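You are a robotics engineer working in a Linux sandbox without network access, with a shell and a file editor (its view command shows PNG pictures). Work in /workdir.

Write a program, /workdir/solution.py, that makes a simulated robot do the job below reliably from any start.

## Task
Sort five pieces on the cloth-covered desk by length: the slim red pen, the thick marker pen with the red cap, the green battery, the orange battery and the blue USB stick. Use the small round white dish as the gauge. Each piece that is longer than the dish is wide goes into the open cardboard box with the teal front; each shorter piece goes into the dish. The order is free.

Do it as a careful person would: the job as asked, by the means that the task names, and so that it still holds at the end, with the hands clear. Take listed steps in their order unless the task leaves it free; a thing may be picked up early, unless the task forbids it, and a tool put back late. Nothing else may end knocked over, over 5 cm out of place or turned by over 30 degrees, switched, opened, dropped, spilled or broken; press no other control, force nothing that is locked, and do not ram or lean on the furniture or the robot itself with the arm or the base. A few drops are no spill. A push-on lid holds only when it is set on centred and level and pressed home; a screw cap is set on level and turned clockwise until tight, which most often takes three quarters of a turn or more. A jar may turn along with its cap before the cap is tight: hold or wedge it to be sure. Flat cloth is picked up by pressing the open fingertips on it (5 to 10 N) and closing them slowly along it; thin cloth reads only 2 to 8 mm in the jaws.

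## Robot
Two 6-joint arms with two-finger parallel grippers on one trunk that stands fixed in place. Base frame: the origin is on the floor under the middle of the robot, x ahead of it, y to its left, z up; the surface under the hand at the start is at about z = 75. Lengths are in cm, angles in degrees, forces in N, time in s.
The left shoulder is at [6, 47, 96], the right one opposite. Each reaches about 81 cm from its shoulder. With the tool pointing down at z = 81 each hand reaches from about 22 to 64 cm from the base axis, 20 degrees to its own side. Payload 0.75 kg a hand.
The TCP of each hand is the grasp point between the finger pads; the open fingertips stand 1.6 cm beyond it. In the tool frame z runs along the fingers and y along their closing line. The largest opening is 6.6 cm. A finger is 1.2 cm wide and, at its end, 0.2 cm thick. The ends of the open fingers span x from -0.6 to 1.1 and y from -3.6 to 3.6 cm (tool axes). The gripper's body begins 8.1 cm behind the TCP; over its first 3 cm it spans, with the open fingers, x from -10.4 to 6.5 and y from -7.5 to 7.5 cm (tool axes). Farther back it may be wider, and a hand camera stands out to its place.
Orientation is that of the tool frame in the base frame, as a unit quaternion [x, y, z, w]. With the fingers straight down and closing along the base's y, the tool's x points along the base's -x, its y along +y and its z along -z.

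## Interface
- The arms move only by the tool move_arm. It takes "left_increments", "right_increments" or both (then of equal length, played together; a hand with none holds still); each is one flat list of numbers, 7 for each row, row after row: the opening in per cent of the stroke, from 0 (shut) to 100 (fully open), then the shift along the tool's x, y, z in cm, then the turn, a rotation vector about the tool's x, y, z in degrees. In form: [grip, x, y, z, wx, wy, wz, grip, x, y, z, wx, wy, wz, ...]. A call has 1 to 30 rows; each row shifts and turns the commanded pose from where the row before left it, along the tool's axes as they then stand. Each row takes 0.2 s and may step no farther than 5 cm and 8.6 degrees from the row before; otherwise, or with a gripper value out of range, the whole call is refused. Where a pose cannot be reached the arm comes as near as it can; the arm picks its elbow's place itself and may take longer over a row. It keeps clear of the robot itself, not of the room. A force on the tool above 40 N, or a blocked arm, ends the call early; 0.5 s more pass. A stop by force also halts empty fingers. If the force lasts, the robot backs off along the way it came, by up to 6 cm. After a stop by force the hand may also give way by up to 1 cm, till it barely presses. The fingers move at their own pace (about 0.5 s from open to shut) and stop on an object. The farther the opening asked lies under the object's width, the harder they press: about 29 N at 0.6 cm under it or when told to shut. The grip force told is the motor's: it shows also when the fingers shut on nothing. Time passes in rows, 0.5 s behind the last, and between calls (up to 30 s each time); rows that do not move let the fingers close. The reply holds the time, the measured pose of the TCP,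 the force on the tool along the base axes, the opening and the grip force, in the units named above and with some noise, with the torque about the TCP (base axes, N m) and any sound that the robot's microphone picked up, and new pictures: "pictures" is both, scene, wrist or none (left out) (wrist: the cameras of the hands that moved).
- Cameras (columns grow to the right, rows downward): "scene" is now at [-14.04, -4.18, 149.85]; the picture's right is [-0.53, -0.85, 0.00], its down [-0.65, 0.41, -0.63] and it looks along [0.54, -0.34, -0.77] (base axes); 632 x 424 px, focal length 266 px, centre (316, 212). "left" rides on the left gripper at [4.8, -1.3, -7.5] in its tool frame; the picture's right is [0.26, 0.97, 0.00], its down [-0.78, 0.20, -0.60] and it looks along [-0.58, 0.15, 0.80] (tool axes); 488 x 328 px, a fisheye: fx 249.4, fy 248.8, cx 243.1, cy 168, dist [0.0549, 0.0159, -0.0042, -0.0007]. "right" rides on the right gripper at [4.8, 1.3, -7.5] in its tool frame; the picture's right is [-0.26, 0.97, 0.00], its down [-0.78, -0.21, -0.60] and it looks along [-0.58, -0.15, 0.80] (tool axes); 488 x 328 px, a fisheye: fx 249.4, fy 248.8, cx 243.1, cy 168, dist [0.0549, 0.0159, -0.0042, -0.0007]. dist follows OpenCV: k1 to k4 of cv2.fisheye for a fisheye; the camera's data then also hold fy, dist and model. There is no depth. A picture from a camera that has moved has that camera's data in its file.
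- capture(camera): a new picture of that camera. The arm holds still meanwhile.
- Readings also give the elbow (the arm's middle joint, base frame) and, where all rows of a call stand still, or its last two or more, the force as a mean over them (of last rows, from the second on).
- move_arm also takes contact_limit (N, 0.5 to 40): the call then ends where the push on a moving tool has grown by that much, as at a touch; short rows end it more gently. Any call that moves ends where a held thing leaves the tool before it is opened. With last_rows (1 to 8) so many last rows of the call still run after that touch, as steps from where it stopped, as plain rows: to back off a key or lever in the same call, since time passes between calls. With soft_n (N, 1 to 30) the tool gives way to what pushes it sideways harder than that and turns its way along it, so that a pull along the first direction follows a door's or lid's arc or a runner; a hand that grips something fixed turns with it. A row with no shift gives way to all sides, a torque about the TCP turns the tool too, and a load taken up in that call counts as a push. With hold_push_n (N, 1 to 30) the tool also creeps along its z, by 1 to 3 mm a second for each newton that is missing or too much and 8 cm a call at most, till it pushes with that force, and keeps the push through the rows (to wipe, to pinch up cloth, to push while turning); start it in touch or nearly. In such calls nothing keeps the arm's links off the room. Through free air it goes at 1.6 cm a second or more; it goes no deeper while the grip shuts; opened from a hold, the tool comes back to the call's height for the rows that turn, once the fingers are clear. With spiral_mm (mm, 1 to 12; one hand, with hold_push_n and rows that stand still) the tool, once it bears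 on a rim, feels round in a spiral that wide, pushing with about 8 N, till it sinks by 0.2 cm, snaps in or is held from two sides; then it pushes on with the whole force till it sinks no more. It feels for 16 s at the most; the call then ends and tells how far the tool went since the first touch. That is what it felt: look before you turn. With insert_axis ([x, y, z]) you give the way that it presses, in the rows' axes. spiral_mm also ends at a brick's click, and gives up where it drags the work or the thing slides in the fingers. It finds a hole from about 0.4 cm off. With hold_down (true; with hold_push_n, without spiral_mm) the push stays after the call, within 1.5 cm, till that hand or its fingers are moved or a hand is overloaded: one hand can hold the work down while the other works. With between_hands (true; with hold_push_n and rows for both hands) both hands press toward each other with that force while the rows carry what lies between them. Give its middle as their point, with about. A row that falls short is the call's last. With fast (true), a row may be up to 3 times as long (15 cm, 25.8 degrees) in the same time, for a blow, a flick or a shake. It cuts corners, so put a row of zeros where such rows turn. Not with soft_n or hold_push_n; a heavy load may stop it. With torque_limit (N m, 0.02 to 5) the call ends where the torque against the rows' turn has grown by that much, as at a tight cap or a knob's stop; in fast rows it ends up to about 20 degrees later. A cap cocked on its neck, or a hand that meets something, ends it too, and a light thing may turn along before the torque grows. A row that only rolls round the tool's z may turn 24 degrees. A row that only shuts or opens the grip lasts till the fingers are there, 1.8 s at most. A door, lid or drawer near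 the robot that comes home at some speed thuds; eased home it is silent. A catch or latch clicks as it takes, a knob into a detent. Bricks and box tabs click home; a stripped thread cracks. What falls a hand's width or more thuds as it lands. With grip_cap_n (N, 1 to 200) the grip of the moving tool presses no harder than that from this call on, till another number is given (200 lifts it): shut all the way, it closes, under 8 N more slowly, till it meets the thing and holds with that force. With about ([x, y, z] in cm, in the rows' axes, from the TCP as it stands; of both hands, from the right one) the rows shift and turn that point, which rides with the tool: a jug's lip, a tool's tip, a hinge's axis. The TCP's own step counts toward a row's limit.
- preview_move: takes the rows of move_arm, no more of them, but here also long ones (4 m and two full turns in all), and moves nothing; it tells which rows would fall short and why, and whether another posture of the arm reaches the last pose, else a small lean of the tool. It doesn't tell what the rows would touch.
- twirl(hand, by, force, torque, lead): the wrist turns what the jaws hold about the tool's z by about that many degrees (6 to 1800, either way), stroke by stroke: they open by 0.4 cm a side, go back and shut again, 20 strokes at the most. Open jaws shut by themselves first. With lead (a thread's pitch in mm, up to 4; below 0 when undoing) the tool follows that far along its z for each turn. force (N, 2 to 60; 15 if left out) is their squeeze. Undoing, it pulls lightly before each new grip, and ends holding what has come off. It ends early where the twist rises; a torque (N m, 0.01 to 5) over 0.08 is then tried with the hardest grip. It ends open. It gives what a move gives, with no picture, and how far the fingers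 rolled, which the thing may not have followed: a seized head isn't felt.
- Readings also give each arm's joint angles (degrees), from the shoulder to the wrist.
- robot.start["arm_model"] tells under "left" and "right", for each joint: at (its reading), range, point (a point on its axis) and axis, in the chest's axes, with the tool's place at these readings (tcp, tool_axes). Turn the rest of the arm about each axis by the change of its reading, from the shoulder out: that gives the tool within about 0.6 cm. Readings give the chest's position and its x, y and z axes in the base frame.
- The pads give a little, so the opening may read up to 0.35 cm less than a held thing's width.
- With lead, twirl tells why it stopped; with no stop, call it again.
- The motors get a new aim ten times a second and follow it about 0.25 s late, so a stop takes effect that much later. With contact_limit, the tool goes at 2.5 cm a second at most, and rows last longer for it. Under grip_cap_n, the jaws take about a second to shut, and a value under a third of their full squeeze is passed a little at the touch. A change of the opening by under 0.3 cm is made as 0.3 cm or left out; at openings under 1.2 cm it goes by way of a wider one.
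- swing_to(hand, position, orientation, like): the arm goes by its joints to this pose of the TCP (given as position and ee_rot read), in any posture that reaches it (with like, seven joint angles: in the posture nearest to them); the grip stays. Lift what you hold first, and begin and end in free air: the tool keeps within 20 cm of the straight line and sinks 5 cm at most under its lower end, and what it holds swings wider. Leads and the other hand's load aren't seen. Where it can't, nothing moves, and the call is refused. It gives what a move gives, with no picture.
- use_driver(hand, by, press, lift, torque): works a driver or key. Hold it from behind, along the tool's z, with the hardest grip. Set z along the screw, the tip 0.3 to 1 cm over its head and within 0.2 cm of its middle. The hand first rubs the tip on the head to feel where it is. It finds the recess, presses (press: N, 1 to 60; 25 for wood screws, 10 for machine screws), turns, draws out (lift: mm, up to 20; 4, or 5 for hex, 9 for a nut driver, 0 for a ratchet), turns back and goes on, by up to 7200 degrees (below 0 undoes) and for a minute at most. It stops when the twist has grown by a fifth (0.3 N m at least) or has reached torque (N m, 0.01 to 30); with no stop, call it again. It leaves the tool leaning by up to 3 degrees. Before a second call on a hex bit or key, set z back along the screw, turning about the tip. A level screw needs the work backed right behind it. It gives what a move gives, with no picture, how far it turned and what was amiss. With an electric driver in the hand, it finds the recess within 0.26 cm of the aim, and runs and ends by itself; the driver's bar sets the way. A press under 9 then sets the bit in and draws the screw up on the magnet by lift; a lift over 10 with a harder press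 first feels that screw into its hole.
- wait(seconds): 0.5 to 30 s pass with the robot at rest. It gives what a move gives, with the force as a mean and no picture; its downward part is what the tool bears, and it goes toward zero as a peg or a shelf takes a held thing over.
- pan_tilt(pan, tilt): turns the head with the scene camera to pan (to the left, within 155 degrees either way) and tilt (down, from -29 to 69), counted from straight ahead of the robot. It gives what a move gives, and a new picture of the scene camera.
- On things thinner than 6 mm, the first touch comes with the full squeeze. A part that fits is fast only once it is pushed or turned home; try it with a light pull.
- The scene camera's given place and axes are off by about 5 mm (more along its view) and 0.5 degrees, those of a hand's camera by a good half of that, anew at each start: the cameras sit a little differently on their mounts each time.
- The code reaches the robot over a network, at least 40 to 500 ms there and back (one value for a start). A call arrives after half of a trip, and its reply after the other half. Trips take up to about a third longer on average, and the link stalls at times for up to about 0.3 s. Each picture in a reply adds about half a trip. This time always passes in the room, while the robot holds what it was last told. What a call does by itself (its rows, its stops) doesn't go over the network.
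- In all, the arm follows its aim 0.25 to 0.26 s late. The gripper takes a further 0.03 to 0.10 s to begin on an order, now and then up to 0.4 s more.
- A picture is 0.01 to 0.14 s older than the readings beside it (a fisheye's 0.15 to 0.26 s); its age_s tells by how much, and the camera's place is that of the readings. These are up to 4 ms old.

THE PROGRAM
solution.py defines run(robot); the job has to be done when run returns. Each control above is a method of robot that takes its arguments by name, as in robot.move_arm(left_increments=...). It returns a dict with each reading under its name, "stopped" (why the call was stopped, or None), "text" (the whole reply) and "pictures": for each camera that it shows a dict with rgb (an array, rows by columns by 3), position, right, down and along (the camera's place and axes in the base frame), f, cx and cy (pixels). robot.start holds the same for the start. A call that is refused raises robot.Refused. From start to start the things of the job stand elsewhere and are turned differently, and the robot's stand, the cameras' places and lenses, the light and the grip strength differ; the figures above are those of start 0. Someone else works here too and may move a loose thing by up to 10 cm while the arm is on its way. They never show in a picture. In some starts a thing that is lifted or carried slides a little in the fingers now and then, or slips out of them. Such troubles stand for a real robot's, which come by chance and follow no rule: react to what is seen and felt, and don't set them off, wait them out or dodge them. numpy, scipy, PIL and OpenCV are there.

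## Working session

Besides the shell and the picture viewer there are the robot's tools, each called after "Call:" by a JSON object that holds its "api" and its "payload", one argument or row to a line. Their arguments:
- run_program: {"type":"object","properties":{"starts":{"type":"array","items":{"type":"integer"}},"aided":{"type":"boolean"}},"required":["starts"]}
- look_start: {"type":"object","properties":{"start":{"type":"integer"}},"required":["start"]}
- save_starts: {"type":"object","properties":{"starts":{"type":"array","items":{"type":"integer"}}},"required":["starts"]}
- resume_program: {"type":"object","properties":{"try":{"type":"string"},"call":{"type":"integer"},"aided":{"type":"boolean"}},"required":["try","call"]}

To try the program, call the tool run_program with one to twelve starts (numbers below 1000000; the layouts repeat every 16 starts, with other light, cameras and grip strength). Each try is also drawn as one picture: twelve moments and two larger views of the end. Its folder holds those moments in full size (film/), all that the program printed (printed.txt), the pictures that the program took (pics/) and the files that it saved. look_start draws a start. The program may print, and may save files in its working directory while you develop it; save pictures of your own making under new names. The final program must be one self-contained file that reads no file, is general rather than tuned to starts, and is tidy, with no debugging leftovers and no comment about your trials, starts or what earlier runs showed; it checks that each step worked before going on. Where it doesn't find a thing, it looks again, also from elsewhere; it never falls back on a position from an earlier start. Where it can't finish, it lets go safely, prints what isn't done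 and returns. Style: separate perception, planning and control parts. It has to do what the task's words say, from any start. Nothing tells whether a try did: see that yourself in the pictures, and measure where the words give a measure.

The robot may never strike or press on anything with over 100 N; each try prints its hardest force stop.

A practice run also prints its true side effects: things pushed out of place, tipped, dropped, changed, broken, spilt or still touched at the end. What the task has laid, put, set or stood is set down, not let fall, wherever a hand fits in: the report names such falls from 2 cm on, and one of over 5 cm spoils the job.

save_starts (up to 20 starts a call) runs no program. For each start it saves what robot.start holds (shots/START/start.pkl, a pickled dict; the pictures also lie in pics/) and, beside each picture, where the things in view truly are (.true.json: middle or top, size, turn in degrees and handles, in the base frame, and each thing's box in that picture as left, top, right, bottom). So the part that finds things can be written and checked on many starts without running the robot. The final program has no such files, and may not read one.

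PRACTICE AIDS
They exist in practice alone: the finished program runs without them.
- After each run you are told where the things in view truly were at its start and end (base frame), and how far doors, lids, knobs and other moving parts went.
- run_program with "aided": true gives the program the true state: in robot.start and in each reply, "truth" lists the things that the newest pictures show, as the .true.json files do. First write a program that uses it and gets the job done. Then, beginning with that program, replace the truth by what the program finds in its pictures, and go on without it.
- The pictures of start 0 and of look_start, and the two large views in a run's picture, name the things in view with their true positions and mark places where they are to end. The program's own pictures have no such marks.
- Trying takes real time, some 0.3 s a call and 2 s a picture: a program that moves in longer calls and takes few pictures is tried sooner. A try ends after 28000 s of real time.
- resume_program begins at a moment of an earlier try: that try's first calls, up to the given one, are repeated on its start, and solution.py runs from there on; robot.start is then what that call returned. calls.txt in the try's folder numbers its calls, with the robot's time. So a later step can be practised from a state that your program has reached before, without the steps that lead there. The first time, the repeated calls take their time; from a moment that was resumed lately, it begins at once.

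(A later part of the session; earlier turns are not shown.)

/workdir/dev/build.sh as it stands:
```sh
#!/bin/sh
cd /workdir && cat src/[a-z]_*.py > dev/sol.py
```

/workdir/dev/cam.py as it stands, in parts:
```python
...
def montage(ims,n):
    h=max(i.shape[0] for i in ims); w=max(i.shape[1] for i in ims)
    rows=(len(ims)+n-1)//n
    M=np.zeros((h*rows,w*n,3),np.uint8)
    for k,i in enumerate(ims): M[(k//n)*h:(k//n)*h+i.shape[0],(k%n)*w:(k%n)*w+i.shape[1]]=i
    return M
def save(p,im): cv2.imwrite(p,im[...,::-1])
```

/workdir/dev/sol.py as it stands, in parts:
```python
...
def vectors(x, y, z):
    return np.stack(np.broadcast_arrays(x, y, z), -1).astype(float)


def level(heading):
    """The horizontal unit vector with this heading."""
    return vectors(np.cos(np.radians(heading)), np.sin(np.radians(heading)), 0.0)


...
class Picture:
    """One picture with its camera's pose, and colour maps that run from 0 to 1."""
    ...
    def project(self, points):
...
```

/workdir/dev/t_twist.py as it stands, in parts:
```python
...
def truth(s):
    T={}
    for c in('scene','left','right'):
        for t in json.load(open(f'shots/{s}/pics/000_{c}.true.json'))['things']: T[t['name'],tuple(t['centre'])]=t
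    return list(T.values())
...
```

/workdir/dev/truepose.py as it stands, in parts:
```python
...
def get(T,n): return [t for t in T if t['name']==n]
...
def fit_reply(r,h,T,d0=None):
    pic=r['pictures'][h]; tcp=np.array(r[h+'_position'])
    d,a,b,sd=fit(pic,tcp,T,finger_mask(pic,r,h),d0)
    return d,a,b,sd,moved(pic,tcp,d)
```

```bash
cd /workdir; cat dev/base.py; cat dev/cam.py; cat dev/truepose.py
```

```text
import math, pickle, os, sys, time
import numpy as np
from scipy.spatial.transform import Rotation as Rot

def pose_of(r, h):
    return np.array(r[h+'_position'], float), Rot.from_quat(r[h+'_ee_rot']).as_matrix()

def tool_rot(yaw, tilt=0.0, roll=0.0):
    """fingers down, camera looking toward heading yaw, tilted toward the heading"""
    R0 = np.diag([-1.0, 1.0, -1.0])
    return Rot.from_euler('z', yaw, degrees=True).as_matrix() @ Rot.from_euler('x', roll, degrees=True).as_matrix() @ Rot.from_euler('y', -tilt, degrees=True).as_matrix() @ R0

class Dev:
    def __init__(s, robot):
        s.robot = robot; s.r = robot.start; s.log = [('start', robot.start)]
        s.cmd = {h: pose_of(s.r, h) for h in ('left', 'right')}
        s.grip = {'left': 100, 'right': 100}
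    def rows(s, h, p, R, step=3.0, turn=7.0):
        p0, R0 = s.cmd[h]
        rv = Rot.from_matrix(R0.T @ R).as_rotvec()
        n = max(1, int(math.ceil(max(np.linalg.norm(p-p0)/step, np.degrees(np.linalg.norm(rv))/turn))))
        out = []
        Ra = R0
        for i in range(n):
            d = Ra.T @ ((p-p0)/n)
            out.append([s.grip[h], *d, *np.degrees(rv/n)])
            Ra = Ra @ Rot.from_rotvec(rv/n).as_matrix()
        return out
    def move(s, h, p, R, tag='', pictures=None, hold=0, step=3.0, **kw):
        p = np.array(p, float)
        rows = s.rows(h, p, R, step) + [[s.grip[h], 0, 0, 0, 0, 0, 0]]*hold
        while rows:
            part, rows = rows[:30], rows[30:]
            a = {h+'_increments': [float(v) for r in part for v in r]}
            if pictures and not rows: a['pictures'] = pictures
            s.r = s.robot.move_arm(**a, **kw)
            if s.r['stopped']: break
        s.cmd[h] = (p, R)
        s.report(h, tag)
        return s.r
    def report(s, h, tag):
        p, R = s.cmd[h]
        pm, Rm = pose_of(s.r, h)
        print(tag, 't', s.r['time_s'], 'cmd', np.round(p, 2), 'err', np.round(pm-p, 2), np.round(np.degrees(Rot.from_matrix(Rm @ R.T).as_rotvec()), 1), 'F', s.r[h+'_ft_force'], 'w', s.r[h+'_width'], 'q', s.r[h+'_joint angles'], s.r['stopped'])
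        s.log.append((tag, s.r))
    def call(s, name, tag, **kw):
        s.r = getattr(s.robot, name)(**kw)
        s.log.append((tag, s.r))
        return s.r
    def save(s):
        pickle.dump(s.log, open('log.pkl', 'wb'))

SH = {'left': np.array([6., 47, 96]), 'right': np.array([6., -47, 96])}
def rx(a): c, s = np.cos(a), np.sin(a); return np.array([[1,0,0],[0,c,-s],[0,s,c]])
def ry(a): c, s = np.cos(a), np.sin(a); return np.array([[c,0,s],[0,1,0],[-s,0,c]])
def rz(a): c, s = np.cos(a), np.sin(a); return np.array([[c,-s,0],[s,c,0],[0,0,1]])
LU, LF, LT, OFF = 30.59, 30.0, 19.97, np.radians(11.27)
def fk(h, q):
    q = np.radians(q); sg = 1 if h == 'right' else -1
    A = rz(sg*q[0]); e = SH[h] + A @ ry(q[1]+OFF) @ [0, 0, LU]
    F = A @ ry(q[1]+q[2]); w = e + F[:, 2]*LF
    R = F @ rz(sg*q[3]) @ ry(q[4]) @ rz(sg*q[5])
    return w + R[:, 2]*LT, R
def ik(h, p, R):
    sg = 1 if h == 'right' else -1
    w = p - R[:, 2]*LT - SH[h]
    psi = np.arctan2(w[1], w[0]); d = np.linalg.norm(w)
    if d > LU+LF: return None
    pol = np.arctan2(np.hypot(w[0], w[1]), w[2])
    u = pol - np.arccos((LU*LU+d*d-LF*LF)/(2*LU*d)); f = pol + np.arccos((LF*LF+d*d-LU*LU)/(2*LF*d))
    M = (rz(psi) @ ry(f)).T @ R
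    return np.degrees([sg*psi, u-OFF, f-u+OFF, sg*np.arctan2(M[1,2], M[0,2]), np.arccos(M[2,2]), sg*np.arctan2(M[2,1], -M[2,0])])
def swing(d, h, p, R, tag='', **kw):
    p = np.array(p, float)
    p0, R0 = d.cmd[h]; q0, q1 = ik(h, p0, R0), ik(h, p, R)
    n = max(1, int(max(np.abs(q1-q0).max()/5, np.linalg.norm(p-p0)/3))+1)
    rows = []
    for i in range(1, n+1):
        Ri = fk(h, q0+(q1-q0)*i/n)[1]; pi = p0+(p-p0)*i/n
        rows += d.rows(h, pi, Ri, 4, 8); d.cmd[h] = (pi, Ri)
    while rows:
        part, rows = rows[:30], rows[30:]
        d.r = d.robot.move_arm(**{h+'_increments': [float(v) for r in part for v in r]})
        if d.r['stopped']: print('STOP', d.r['stopped']); break
    return d.move(h, p, R, tag, **kw)
def settle(d, h, p, R, tag='', n=2, **kw):
    p = np.array(p, float)
    for i in range(n):
        pm, Rm = pose_of(d.r, h)
        d.move(h, d.cmd[h][0]+0.8*(p-pm), R, tag+'~', hold=1, **(kw if i == n-1 else {}))
def thing(T, name): return [t for t in T if t['name'] == name][0]
def show(d, name):
    for t in d.r.get('truth', []):
        if t['name'] == name: print('   ', t)
import numpy as np, cv2
def project(pic, P):
    P=np.atleast_2d(P).astype(float)
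    R=np.array([pic['right'],pic['down'],pic['along']],float)
    c=(P-np.array(pic['position']))@R.T
    if 'dist' in pic:
        r=np.hypot(c[:,0],c[:,1]); th=np.arctan2(r,c[:,2]); k=pic['dist']
        td=th*(1+k[0]*th**2+k[1]*th**4+k[2]*th**6+k[3]*th**8)
        s=td/np.maximum(r,1e-9)
        return np.c_[pic['cx']+pic['f']*c[:,0]*s, pic['cy']+pic['fy']*c[:,1]*s]
    return np.c_[pic['cx']+pic['f']*c[:,0]/c[:,2], pic['cy']+pic['f']*c[:,1]/c[:,2]]
def outline(t):
    c=np.array(t['centre']); s=sorted(t['size'],reverse=True) if t['name']=='usb stick' else t['size']
    y=np.radians(t['yaw']+(90 if t['name']=='usb stick' else 0))
    a=np.array([np.cos(y),np.sin(y),0]); b=np.array([-np.sin(y),np.cos(y),0])
    if 'dish' in t['name']:
        w=np.linspace(0,2*np.pi,40); return np.c_[c[0]+5.5*np.cos(w),c[1]+5.5*np.sin(w),0*w+77.4]
    if t['name'] in('software box','mouse mat','handbook'): c=np.array([c[0],c[1],t['foot_top_z'][1]])
    K=[c+a*s[0]/2*i+b*s[1]/2*j for i,j in[(1,1),(1,-1),(-1,-1),(-1,1),(1,1)]]
    return np.concatenate([np.linspace(K[i],K[i+1],10) for i in range(4)])
def draw(pic, truth, sc=1):
    im=cv2.resize(np.ascontiguousarray(pic['rgb']),None,fx=sc,fy=sc,interpolation=cv2.INTER_CUBIC)
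    for t in truth:
        if 'size' not in t or t['name']=='course book': continue
        uv=project(pic,outline(t))
        cv2.polylines(im,[np.int32(((uv+.5)*sc-.5)*16)],False,(255,255,0),1,cv2.LINE_AA,4)
    return im
def montage(ims,n):
    h=max(i.shape[0] for i in ims); w=max(i.shape[1] for i in ims)
    rows=(len(ims)+n-1)//n
    M=np.zeros((h*rows,w*n,3),np.uint8)
    for k,i in enumerate(ims): M[(k//n)*h:(k//n)*h+i.shape[0],(k%n)*w:(k%n)*w+i.shape[1]]=i
    return M
def save(p,im): cv2.imwrite(p,im[...,::-1])
import numpy as np, cv2, pickle
from cam import *
from scipy.spatial.transform import Rotation as Rot
from scipy.optimize import least_squares
from scipy.ndimage import map_coordinates
def finger_mask(pic, r, h, grow=8):
    p=np.array(r[h+'_position']); R=Rot.from_quat(r[h+'_ee_rot']).as_matrix(); w=r[h+'_width']/2
    m=np.zeros(pic['rgb'].shape[:2],np.uint8)
    sec=[(1.6,-.5,.55,0,.2),(-3.5,-2.0,1.95,.4,2.4),(-4.2,-2.2,2.7,.45,2.6),(-5.4,-2.6,2.7,.5,2.8),(-7.4,-2.2,2.2,.7,2.8)]
    for s in(-1,1):
        for a,b in zip(sec,sec[1:]):
            for t in np.linspace(0,1,5)[:-1]:
                P=[]
                for u in (t,t+.25):
                    z,x0,x1,y0,y1=np.array(a)*(1-u)+np.array(b)*u
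                    P+=[(x,s*(w+y),z) for x in np.linspace(x0,x1,4) for y in np.linspace(y0,y1,3)]
                uv=project(pic,p+np.array(P)@R.T)
                cv2.fillConvexPoly(m,cv2.convexHull(np.int32(np.clip(uv,-2000,2000))),1)
    return cv2.dilate(m,cv2.getStructuringElement(cv2.MORPH_ELLIPSE,(2*grow+1,)*2))>0
def moved(pic,tcp,d):
    Q=Rot.from_rotvec(np.radians(d[3:])).as_matrix(); q=dict(pic)
    q['position']=tcp+d[:3]+Q@(np.array(pic['position'])-tcp)
    for k in('right','down','along'): q[k]=Q@np.array(pic[k])
    return q
def get(T,n): return [t for t in T if t['name']==n]
def edges(T):
    u=np.array(get(T,'software box')[0]['centre']); o=np.array([u[0]-40.7,u[1]+21.1,0])
    E=[]
    c=np.array([36.3,3.2,75.3])+o; hx,hy=13.1,10.6
    for s in(-1,1):
        for t in np.linspace(-1,1,40):
            E.append((c+[s*hx,t*(hy-1.5),0],[s,0,0],0)); E.append((c+[t*(hx-1.5),s*hy,0],[0,s,0],0))
    b=np.array([37.8,-21.1,93.7])+o
    for t in np.linspace(-1,1,20):
        E.append((b+[0,t*6.5,0],[0,0,1],1))
    for t in np.linspace(.5,8,12):
        for s in(-1,1): E.append((b+[0,s*6.95,-t],[0,s,0],1))
    return np.array([e[0] for e in E]),np.array([e[1] for e in E],float),np.array([e[2] for e in E])
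def fit(pic,tcp,T,mask=None,d0=None):
    im=cv2.GaussianBlur(pic['rgb'].astype(np.float32),(0,0),0.8)
    g=im.mean(2); teal=np.clip((im[...,2]-im[...,0])/(im[...,2]+im[...,0]+20),0,.3)*300
    P,N,K=edges(T); H,W=g.shape
    if mask is None: mask=np.zeros((H,W),bool)
    if pic['position'][0]>P[K==1][0,0]-3: P,N,K=P[K==0],N[K==0],K[K==0]
    tan=np.cross(N,np.where(K[:,None]==0,[[0,0,1.]],[[1.,0,0]]))
    def run(d):
      for rng in(30,20,12,7,4,3,3):
        q=moved(pic,tcp,d); uv=project(q,P); t=project(q,P+.05*tan)-uv; t/=np.linalg.norm(t,axis=1)[:,None]
        n=np.c_[-t[:,1],t[:,0]]; n*=np.sign(((project(q,P+.05*N)-uv)*n).sum(1))[:,None]
        s=np.arange(-rng,rng+.01,.25); S=uv[:,None]+n[:,None]*s[None,:,None]
        def smp(a,o): return map_coordinates(a,[S[...,1]+o*n[:,1:2],S[...,0]+o*n[:,0:1]],order=1,mode='nearest')
        G=np.where(K[:,None]==0,(smp(g,1)-smp(g,-1))*(smp(g,-3)<45)*(smp(g,3)>55),smp(teal,-1)-smp(teal,1))
        ok=(S[...,0]>2)&(S[...,0]<W-3)&(S[...,1]>2)&(S[...,1]<H-3)&(smp(mask.astype(np.float32),0)<.1)
        G=G*ok; j=G.argmax(1); good=(G.max(1)>12)&(j>0)&(j<len(s)-1)
        M=S[np.arange(len(P)),j]
        def res(d): return np.r_[((project(moved(pic,tcp,d),P[good])-M[good])*n[good]).sum(1),d[:3]/3,d[3:]/10]
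        o=least_squares(res,d,loss='cauchy',f_scale=max(.5,rng/6)); d=o.x
      r=res(d)[:-6]; cov=np.linalg.inv(o.jac.T@o.jac)
      return d,int((abs(r)<1).sum()),int(good.sum()),np.sqrt(np.diag(cov))*.6
    best=max((run(np.array(x,float)) for x in ([np.zeros(6)] if d0 is None else [np.zeros(6),d0])),key=lambda a:a[1])
    return best
def fit_reply(r,h,T,d0=None):
    pic=r['pictures'][h]; tcp=np.array(r[h+'_position'])
    d,a,b,sd=fit(pic,tcp,T,finger_mask(pic,r,h),d0)
    return d,a,b,sd,moved(pic,tcp,d)
```

View /workdir/start0/pics/000_scene.png

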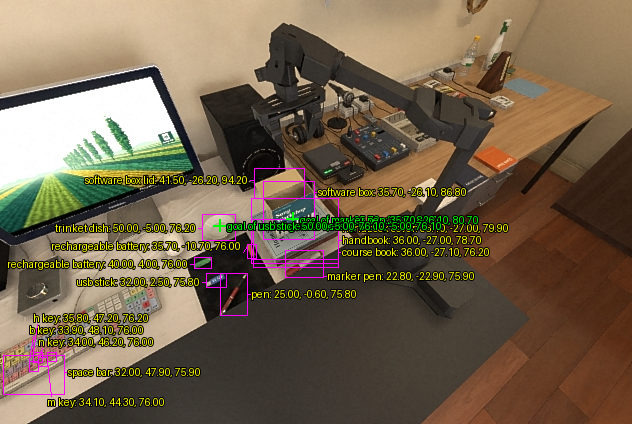

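```bash
cd /workdir; cat dev/t_twist.py | head -30; ls runs/004_start12 runs/004_start12/pics runs/002_start12/pics runs/003_start15/pics; python3 -c "
import json,glob
f=sorted(glob.glob('shots/0/pics/*scene*.true.json'))[0]
T=json.load(open(f))
T=T if isinstance(T,list) else T['things']
for t in T: print({k:v for k,v in t.items() if k not in('box',)})
"
```

```text
import sys,json,time; sys.path.insert(0,'dev')
from truepose import *
import sol
np.set_printoptions(precision=2,suppress=True,linewidth=200)
def truth(s):
    T={}
    for c in('scene','left','right'):
        for t in json.load(open(f'shots/{s}/pics/000_{c}.true.json'))['things']: T[t['name'],tuple(t['centre'])]=t
    return list(T.values())
if __name__=='__main__':
  E=[];Y=[];S=[]
  for s in range(40):
    st=pickle.load(open(f'shots/{s}/start.pkl','rb')); T=truth(s)
    P=sol.Picture(st['pictures']['scene']); Y.append(sol.to_rotvec(sol.room_axes(P))[2]); S.append(sol.camera_twist(P,np.eye(3),np.zeros(3),.5))
    for h in('left','right'):
        P=sol.Picture(st['pictures'][h]); p=np.array(st[h+'_position']); R=Rot.from_quat(st[h+'_ee_rot']).as_matrix()
        F=p+sol.finger_points(6.6)@R.T
        P.hide([F[i,j:j+2].reshape(-1,3) for i in(0,1) for j in range(F.shape[1]-1)],14)
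        t=time.time(); w=sol.camera_twist(P,np.eye(3),np.zeros(3),3); t=time.time()-t
        d,a,b,sd,q=fit_reply(st,h,T,np.r_[0,0,0,w])
        if a>90 and sd[3:].max()<.6:
            E.append(w-d[3:]); 
            if abs(E[-1]).max()>1.2: print(s,h,w,d,a,sd,t)
  E=np.array(E); print(len(E),E.mean(0),E.std(0),np.median(abs(E),axis=0)); print(np.array(Y)); print(np.std(S,0),np.mean(S,0))
runs/002_start12/pics:
000_left.json
000_left.png
000_right.json
000_right.png
000_scene.json
000_scene.png
001_scene.json
001_scene.png
002_right.json
002_right.png
009_left.json
009_left.png
009_scene.json
009_scene.png
010_left.json
010_left.png
012_left.json
012_left.png
014_left.json
014_left.png
014_scene.json
014_scene.png
015_left.json
015_left.png
015_scene.json
015_scene.png
016_left.json
016_left.png
017_left.json
017_left.png
019_left.json
019_left.png
019_scene.json
019_scene.png
020_left.json
020_left.png

runs/003_start15/pics:
000_left.json
000_left.png
000_right.json
000_right.png
000_scene.json
000_scene.png
001_scene.json
001_scene.png
002_left.json
002_left.png
003_left.json
003_left.png
005_left.json
005_left.png
009_left.json
009_left.png
009_scene.json
009_scene.png
010_right.json
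010_right.png
010_scene.json
010_scene.png
011_left.json
011_left.png
012_right.json
012_right.png
012_scene.json
012_scene.png
013_left.json
013_left.png
014_right.json
014_right.png
014_scene.json
014_scene.png
015_left.json
015_left.png
016_right.json
016_right.png
017_right.json
017_right.png
018_right.json
018_right.png
020_right.json
020_right.png

runs/004_start12:
calls.txt
film
film.png
log.pkl
pics
printed.txt
solution.py

runs/004_start12/pics:
000_left.json
000_left.png
000_right.json
000_right.png
000_scene.json
000_scene.png
001_scene.json
001_scene.png
006_right.json
006_right.png
007_right.json
007_right.png
008_right.json
008_right.png
021_right.json
021_right.png
022_right.json
022_right.png
022_scene.json
022_scene.png
023_right.json
023_right.png
023_scene.json
023_scene.png
024_right.json
024_right.png
024_scene.json
024_scene.png
028_right.json
028_right.png
028_scene.json
028_scene.png
029_right.json
029_right.png
029_scene.json
029_scene.png
031_right.json
031_right.png
031_scene.json
031_scene.png
032_right.json
032_right.png
032_scene.json
032_scene.png
033_right.json
033_right.png
033_scene.json
033_scene.png
034_right.json
034_right.png
034_scene.json
034_scene.png
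036_right.json
036_right.png
036_scene.json
036_scene.png
{'name': 'pen', 'centre': [25.0, -0.6, 75.8], 'size': [14.2, 1.2, 1.0], 'yaw': -55.0, 'tilt': 0, 'foot_top_z': [75.3, 76.3]}
{'name': 'software box', 'centre': [35.7, -26.1, 86.8], 'size': [13.9, 5.8, 13.7], 'yaw': -90.0, 'tilt': 0, 'foot_top_z': [80.0, 93.7]}
{'name': 'marker pen', 'centre': [22.8, -22.9, 75.9], 'size': [13.5, 2.0, 1.8], 'yaw': 94.0, 'tilt': 0, 'foot_top_z': [75.0, 76.8]}
{'name': 'rechargeable battery', 'centre': [40.0, 4.0, 76.0], 'size': [5.0, 1.4, 1.4], 'yaw': -90.0, 'tilt': 0, 'foot_top_z': [75.3, 76.7]}
{'name': 'trinket dish', 'centre': [50.0, -5.0, 76.2], 'size': [11.0, 11.0, 2.4], 'yaw': -90.0, 'tilt': 0, 'foot_top_z': [75.0, 77.4]}
{'name': 'rechargeable battery', 'centre': [35.7, -10.7, 76.0], 'size': [5.0, 1.4, 1.4], 'yaw': 177.0, 'tilt': 0, 'foot_top_z': [75.3, 76.7]}
{'name': 'usb stick', 'centre': [32.0, 2.5, 75.8], 'size': [1.9, 1.0, 5.4], 'yaw': 0.0, 'tilt': 90, 'foot_top_z': [75.3, 76.3]}
{'name': 'software box lid', 'centre': [41.5, -26.2, 94.2], 'handles': [[44.3, -26.2, 94.7]], 'moves': 'turns', 'axis': [0.01, 1.0, 0.0], 'pivot': [38.6, -26.1, 93.7], 'now': 170.0, 'shut_open': [0.0, 170.0]}
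{'name': 'handbook cover', 'centre': [36.1, -27.0, 79.9], 'handles': [[45.8, -27.1, 79.9]], 'moves': 'turns', 'axis': [-0.01, -1.0, 0.0], 'pivot': [26.5, -26.9, 79.9], 'now': -0.0, 'shut_open': [0.0, 175.0]}
{'name': 'handbook', 'centre': [36.0, -27.0, 78.7], 'size': [23.1, 19.4, 2.5], 'yaw': -91.0, 'tilt': 0, 'foot_top_z': [77.5, 80.0]}
{'name': 'course book', 'centre': [36.0, -27.1, 76.2], 'size': [23.1, 19.4, 2.5], 'yaw': -91.0, 'tilt': 0, 'foot_top_z': [75.0, 77.5]}
{'name': 'n key', 'centre': [34.0, 46.2, 76.0], 'handles': [[34.0, 46.2, 76.2]], 'moves': 'slides', 'axis': [0.09, 0.0, -1.0], 'now': -0.0, 'shut_open': [0.0, 0.2]}
{'name': 'b key', 'centre': [33.9, 48.1, 76.0], 'handles': [[33.9, 48.0, 76.2]], 'moves': 'slides', 'axis': [0.09, 0.0, -1.0], 'now': -0.0, 'shut_open': [0.0, 0.2]}
{'name': 'space bar', 'centre': [32.0, 47.9, 75.9], 'handles': [[32.0, 47.9, 76.0]], 'moves': 'slides', 'axis': [0.09, 0.0, -1.0], 'now': -0.0, 'shut_open': [0.0, 0.2]}
{'name': 'h key', 'centre': [35.8, 47.2, 76.2], 'handles': [[35.8, 47.2, 76.3]], 'moves': 'slides', 'axis': [0.09, 0.0, -1.0], 'now': -0.0, 'shut_open': [0.0, 0.2]}
{'name': 'm key', 'centre': [34.1, 44.3, 76.0], 'handles': [[34.1, 44.3, 76.2]], 'moves': 'slides', 'axis': [0.09, 0.0, -1.0], 'now': -0.0, 'shut_open': [0.0, 0.2]}
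```

```bash
cd /workdir; python3 -c "
import sys; sys.path.insert(0,'dev')
from cam import *
L=lambda p: cv2.imread(p)[...,::-1]
fs=['runs/002_start12/pics/009_left.png','runs/002_start12/pics/012_left.png','runs/002_start12/pics/016_left.png','runs/004_start12/pics/007_right.png','runs/004_start12/pics/021_right.png','runs/004_start12/pics/024_right.png','runs/004_start12/pics/029_right.png','runs/004_start12/pics/033_right.png','runs/004_start12/pics/036_right.png']
save('v/m.png',montage([L(f) for f in fs],3))
"
python3 - <<'E'
import sys; sys.path.insert(0,'/workdir/dev')
import os; os.chdir('/workdir')
from t_twist import truth
for s in range(16):
    T=truth(s)
    def g(n): return [t for t in T if t['name']==n]
    o=[]
    for n in('software box','trinket dish','pen','marker pen','rechargeable battery','usb stick'):
        for t in g(n): o.append('%s(%.0f,%.0f,%d)'%(n[:3],t['centre'][0],t['centre'][1],t['yaw']))
    print(s,' '.join(o))
E
```

```text
0 sof(36,-26,-90) tri(50,-5,-90) pen(25,-1,-55) mar(23,-23,94) rec(40,4,-90) rec(36,-11,177) usb(32,2,0)
1 sof(41,-11,-90) tri(55,10,-90) pen(29,13,-124) mar(24,-8,91) rec(45,19,-90) rec(42,10,-69) usb(37,18,0)
2 sof(46,-11,-90) tri(60,10,-90) pen(35,10,12) mar(30,-7,-90) rec(50,19,-90) rec(48,8,154) usb(42,18,0)
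3 sof(41,-16,-90) tri(57,6,93) pen(32,9,-97) mar(26,-12,-90) rec(45,14,-90) rec(46,3,52) usb(37,12,0)
4 sof(41,-21,-90) tri(55,0,-90) pen(32,1,-96) mar(26,-17,-90) rec(45,9,-90) rec(40,-4,25) usb(37,8,0)
5 sof(46,-11,-90) tri(60,10,-90) pen(34,12,75) mar(31,-4,95) rec(50,19,-90) rec(47,8,-60) usb(42,18,0)
6 sof(46,-26,-90) tri(60,-5,-90) pen(34,-8,-8) mar(29,-20,95) rec(50,4,-90) rec(51,-4,43) usb(42,2,0)
7 sof(41,-16,-90) tri(55,5,-90) pen(33,1,13) mar(26,-12,-90) rec(45,14,-90) rec(45,2,169) usb(37,12,0)
8 sof(41,-26,-90) tri(56,-5,-6) pen(32,-8,136) mar(26,-22,-90) rec(45,4,-90) rec(44,-8,-14) usb(37,2,0)
9 sof(51,-11,-90) tri(65,10,-90) pen(42,10,-157) mar(36,-4,-107) rec(55,19,-90) rec(52,8,70) usb(47,18,0)
10 sof(41,-16,-90) tri(57,4,-96) pen(29,4,75) mar(26,-12,93) rec(45,14,-90) rec(40,1,-69) usb(37,12,0)
11 sof(41,-16,-90) tri(55,5,-90) pen(30,8,-79) mar(24,-10,-86) rec(45,14,-90) rec(44,7,166) usb(37,12,0)
12 sof(41,-21,-90) tri(55,0,-90) pen(30,0,14) mar(26,-18,71) rec(45,9,-90) rec(42,-2,-163) usb(37,8,0)
13 sof(51,-11,-90) tri(65,10,-90) pen(42,12,88) mar(37,-5,-96) rec(55,19,-90) rec(49,5,-41) usb(47,18,0)
14 sof(41,-11,-90) tri(56,11,172) pen(31,9,158) mar(26,-7,-90) rec(45,19,-90) rec(43,7,39) usb(37,18,0)
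15 sof(36,-16,-90) tri(50,5,-90) pen(27,8,-73) mar(20,-12,-90) rec(40,14,-90) rec(36,0,-96) usb(32,12,0)
```

View /workdir/v/m.png

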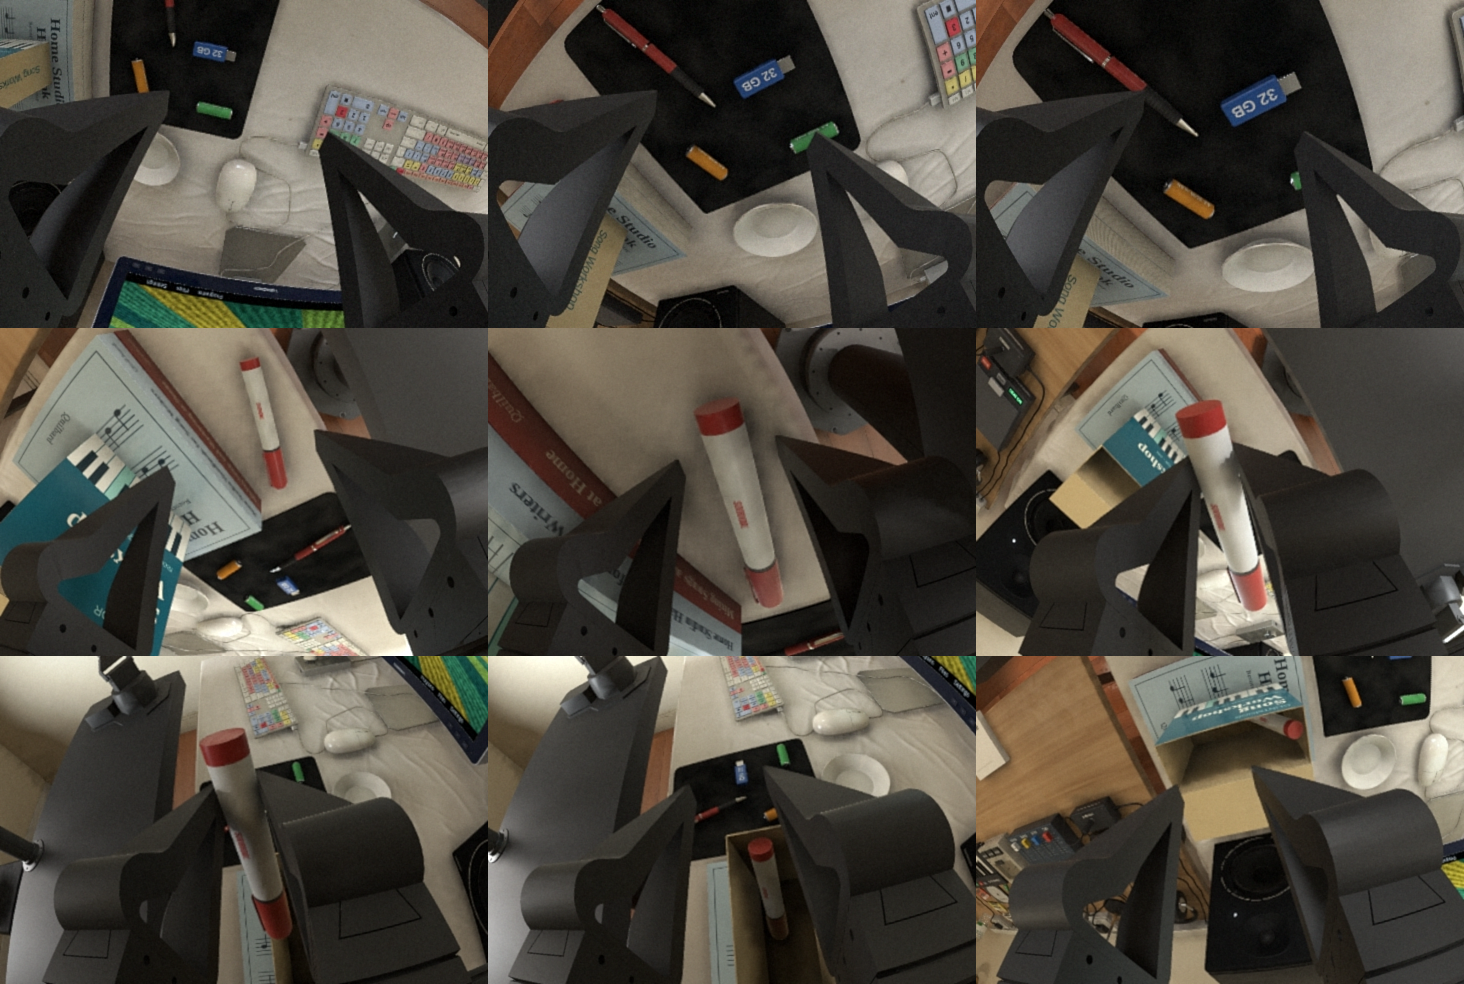

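```bash
cd /workdir
cat > dev/common.py <<'E'
import sys,json,time,pickle,os
sys.path.insert(0,'/workdir/dev'); os.chdir('/workdir')
import numpy as np, cv2
from cam import montage, save
np.set_printoptions(precision=2,suppress=True,linewidth=200)
def truth(s):
    T={}
    for c in('scene','left','right'):
        for t in json.load(open(f'shots/{s}/pics/000_{c}.true.json'))['things']: T[t['name'],tuple(t['centre'])]=t
    return list(T.values())
def start(s): return pickle.load(open(f'shots/{s}/start.pkl','rb'))
def named(T):
    D={}
    for t in T:
        D.setdefault(t['name'],[]).append(t)
    out={k:v[0] for k,v in D.items()}
    b=sorted(D.get('rechargeable battery',[]),key=lambda t:-t['centre'][1])
    if len(b)==2: out['green battery'],out['orange battery']=b
    for a,c in(('pen','slim pen'),('usb stick','USB stick'),('trinket dish','dish'),('software box','box'),('handbook','books')):
        if a in out: out[c]=out[a]
    return out
E
sh dev/build.sh; python3 - <<'E'
import sys; sys.path.insert(0,'/workdir/dev')
from common import *
import sol
ims=[]
for s in range(0,40,2):
    st=start(s); T=named(truth(s)); P=sol.Picture(st['pictures']['scene'])
    c=np.array(T['dish']['centre'])
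    u,v=np.meshgrid(np.arange(-16,16,.125),np.arange(-14,14,.125))
    W=sol.vectors(c[0]-v,c[1]-u+4,77.4)
    im=cv2.remap(P.rgb,P.project(W).astype(np.float32),None,cv2.INTER_CUBIC)
    ims.append(np.clip(im,0,255).astype(np.uint8))
save('v/m.png',montage(ims,5))
E
```

```text
(no output)
```

View /workdir/v/m.png

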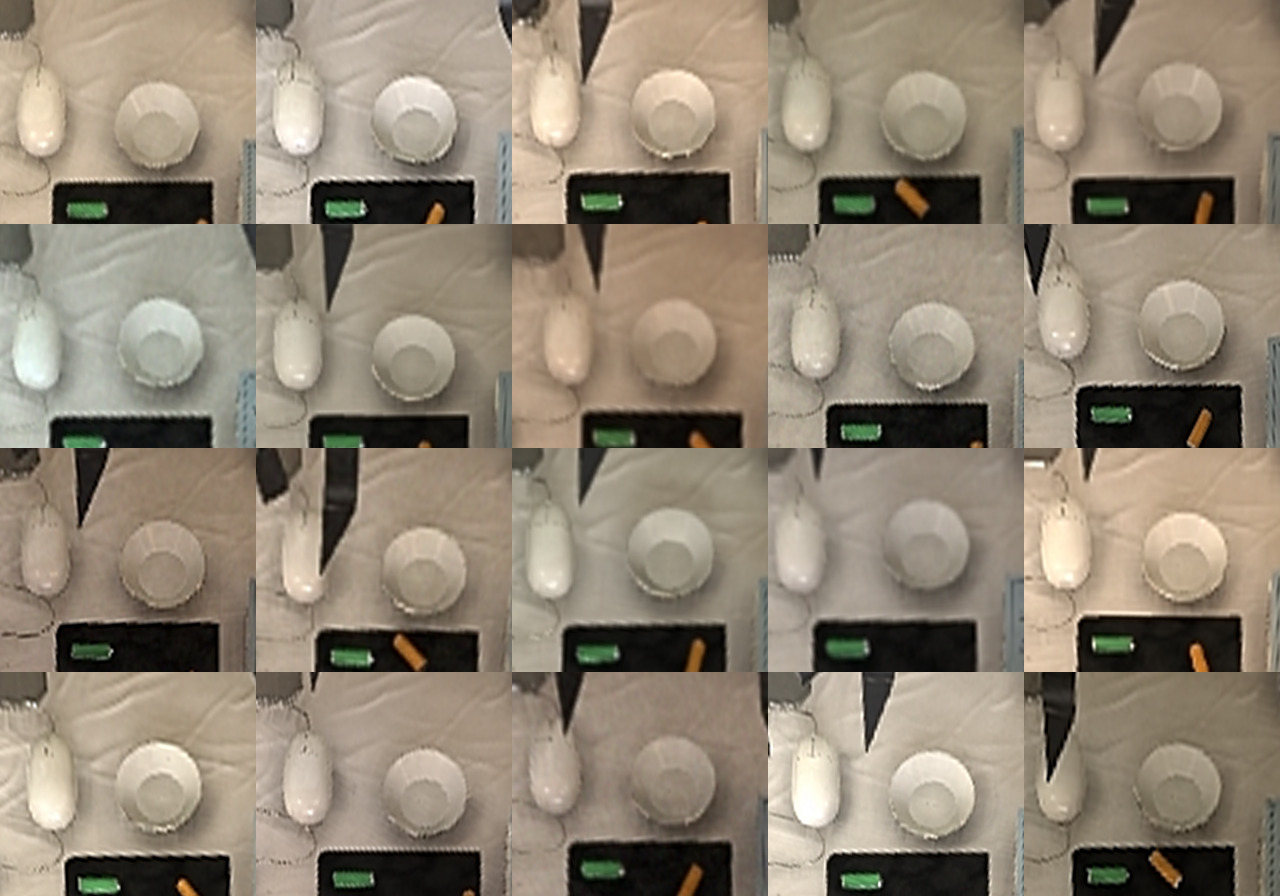

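```bash
cd /workdir; python3 - <<'E'
import sys; sys.path.insert(0,'/workdir/dev')
from common import *
import sol
from truepose import fit_reply
ims=[]
def crop(pic,t,L=9):
    P=sol.Picture(pic); c=np.array(t['centre']); yaw=t['yaw']+(90 if t['name']=='usb stick' else 0)
    u,v=np.meshgrid(np.arange(-L,L,1/40),np.arange(-2,2,1/40))
    W=c+u[...,None]*sol.level(yaw)-v[...,None]*sol.level(yaw+90)
    im=np.clip(cv2.remap(P.rgb,P.project(W).astype(np.float32),None,cv2.INTER_CUBIC)*1.3,0,255).astype(np.uint8)
    for k in range(-L,L+1): cv2.line(im,(int((k+L)*40),0),(int((k+L)*40),22 if k%5==0 else 10),(255,255,0),1)
    return im
log=pickle.load(open('runs/002_start12/log.pkl','rb')); T=truth(12); N=named(T)
k=0
for tag,r in log:
    if 'left' in r.get('pictures',{}) and 'left_position' in r and r['left_position'][2]<95:
        d,a,b,sd,q=fit_reply(r,'left',T); print(tag,r['left_position'],d,a)
        k+=1
        if k in(1,3): ims+=[crop(q,N[n]) for n in('pen','usb stick','orange battery')]
log=pickle.load(open('runs/004_start12/log.pkl','rb'))
k=0
for tag,r in log:
    if 'right' in r.get('pictures',{}) and 'right_position' in r and 80<r['right_position'][2]<100 and r['right_width']>3 and k<2:
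        d,a,b,sd,q=fit_reply(r,'right',T); print(tag,r['right_position'],d,a); k+=1
        ims.append(crop(q,N['marker pen']))
save('v/m.png',montage(ims,2))
E
```

```text
l2 [35.12, 6.2, 90.16] [ 0.07 -0.2   0.32 -0.97  0.82 -0.9 ] 83
l3 [34.94, 6.07, 90.09] [ 0.01 -0.49  0.35 -0.81  0.95 -0.84] 85
l4 [34.94, 5.96, 90.11] [ 0.01 -0.34  0.3  -1.29  1.57 -0.99] 91
l5 [35.07, 5.96, 89.0] [ 0.17 -0.3   0.34 -0.4   0.2  -0.26] 88
l6 [34.89, 6.14, 84.27] [-0.   -0.42  0.27 -1.25  0.79 -0.68] 81
l7 [34.93, 6.1, 84.28] [ 0.04  0.05  0.2  -1.08  0.54 -0.87] 72
l8 [34.71, 6.31, 88.22] [-0.1   0.22  0.23 -1.21  0.82 -0.79] 70
mid [24.88, -22.12, 90.41] [-0.3  -0.13  0.8  -1.67 -3.12 -0.59] 112
low [25.04, -22.09, 81.57] [ 0.05 -0.02  0.68  8.78  7.43 -1.41] 13
```

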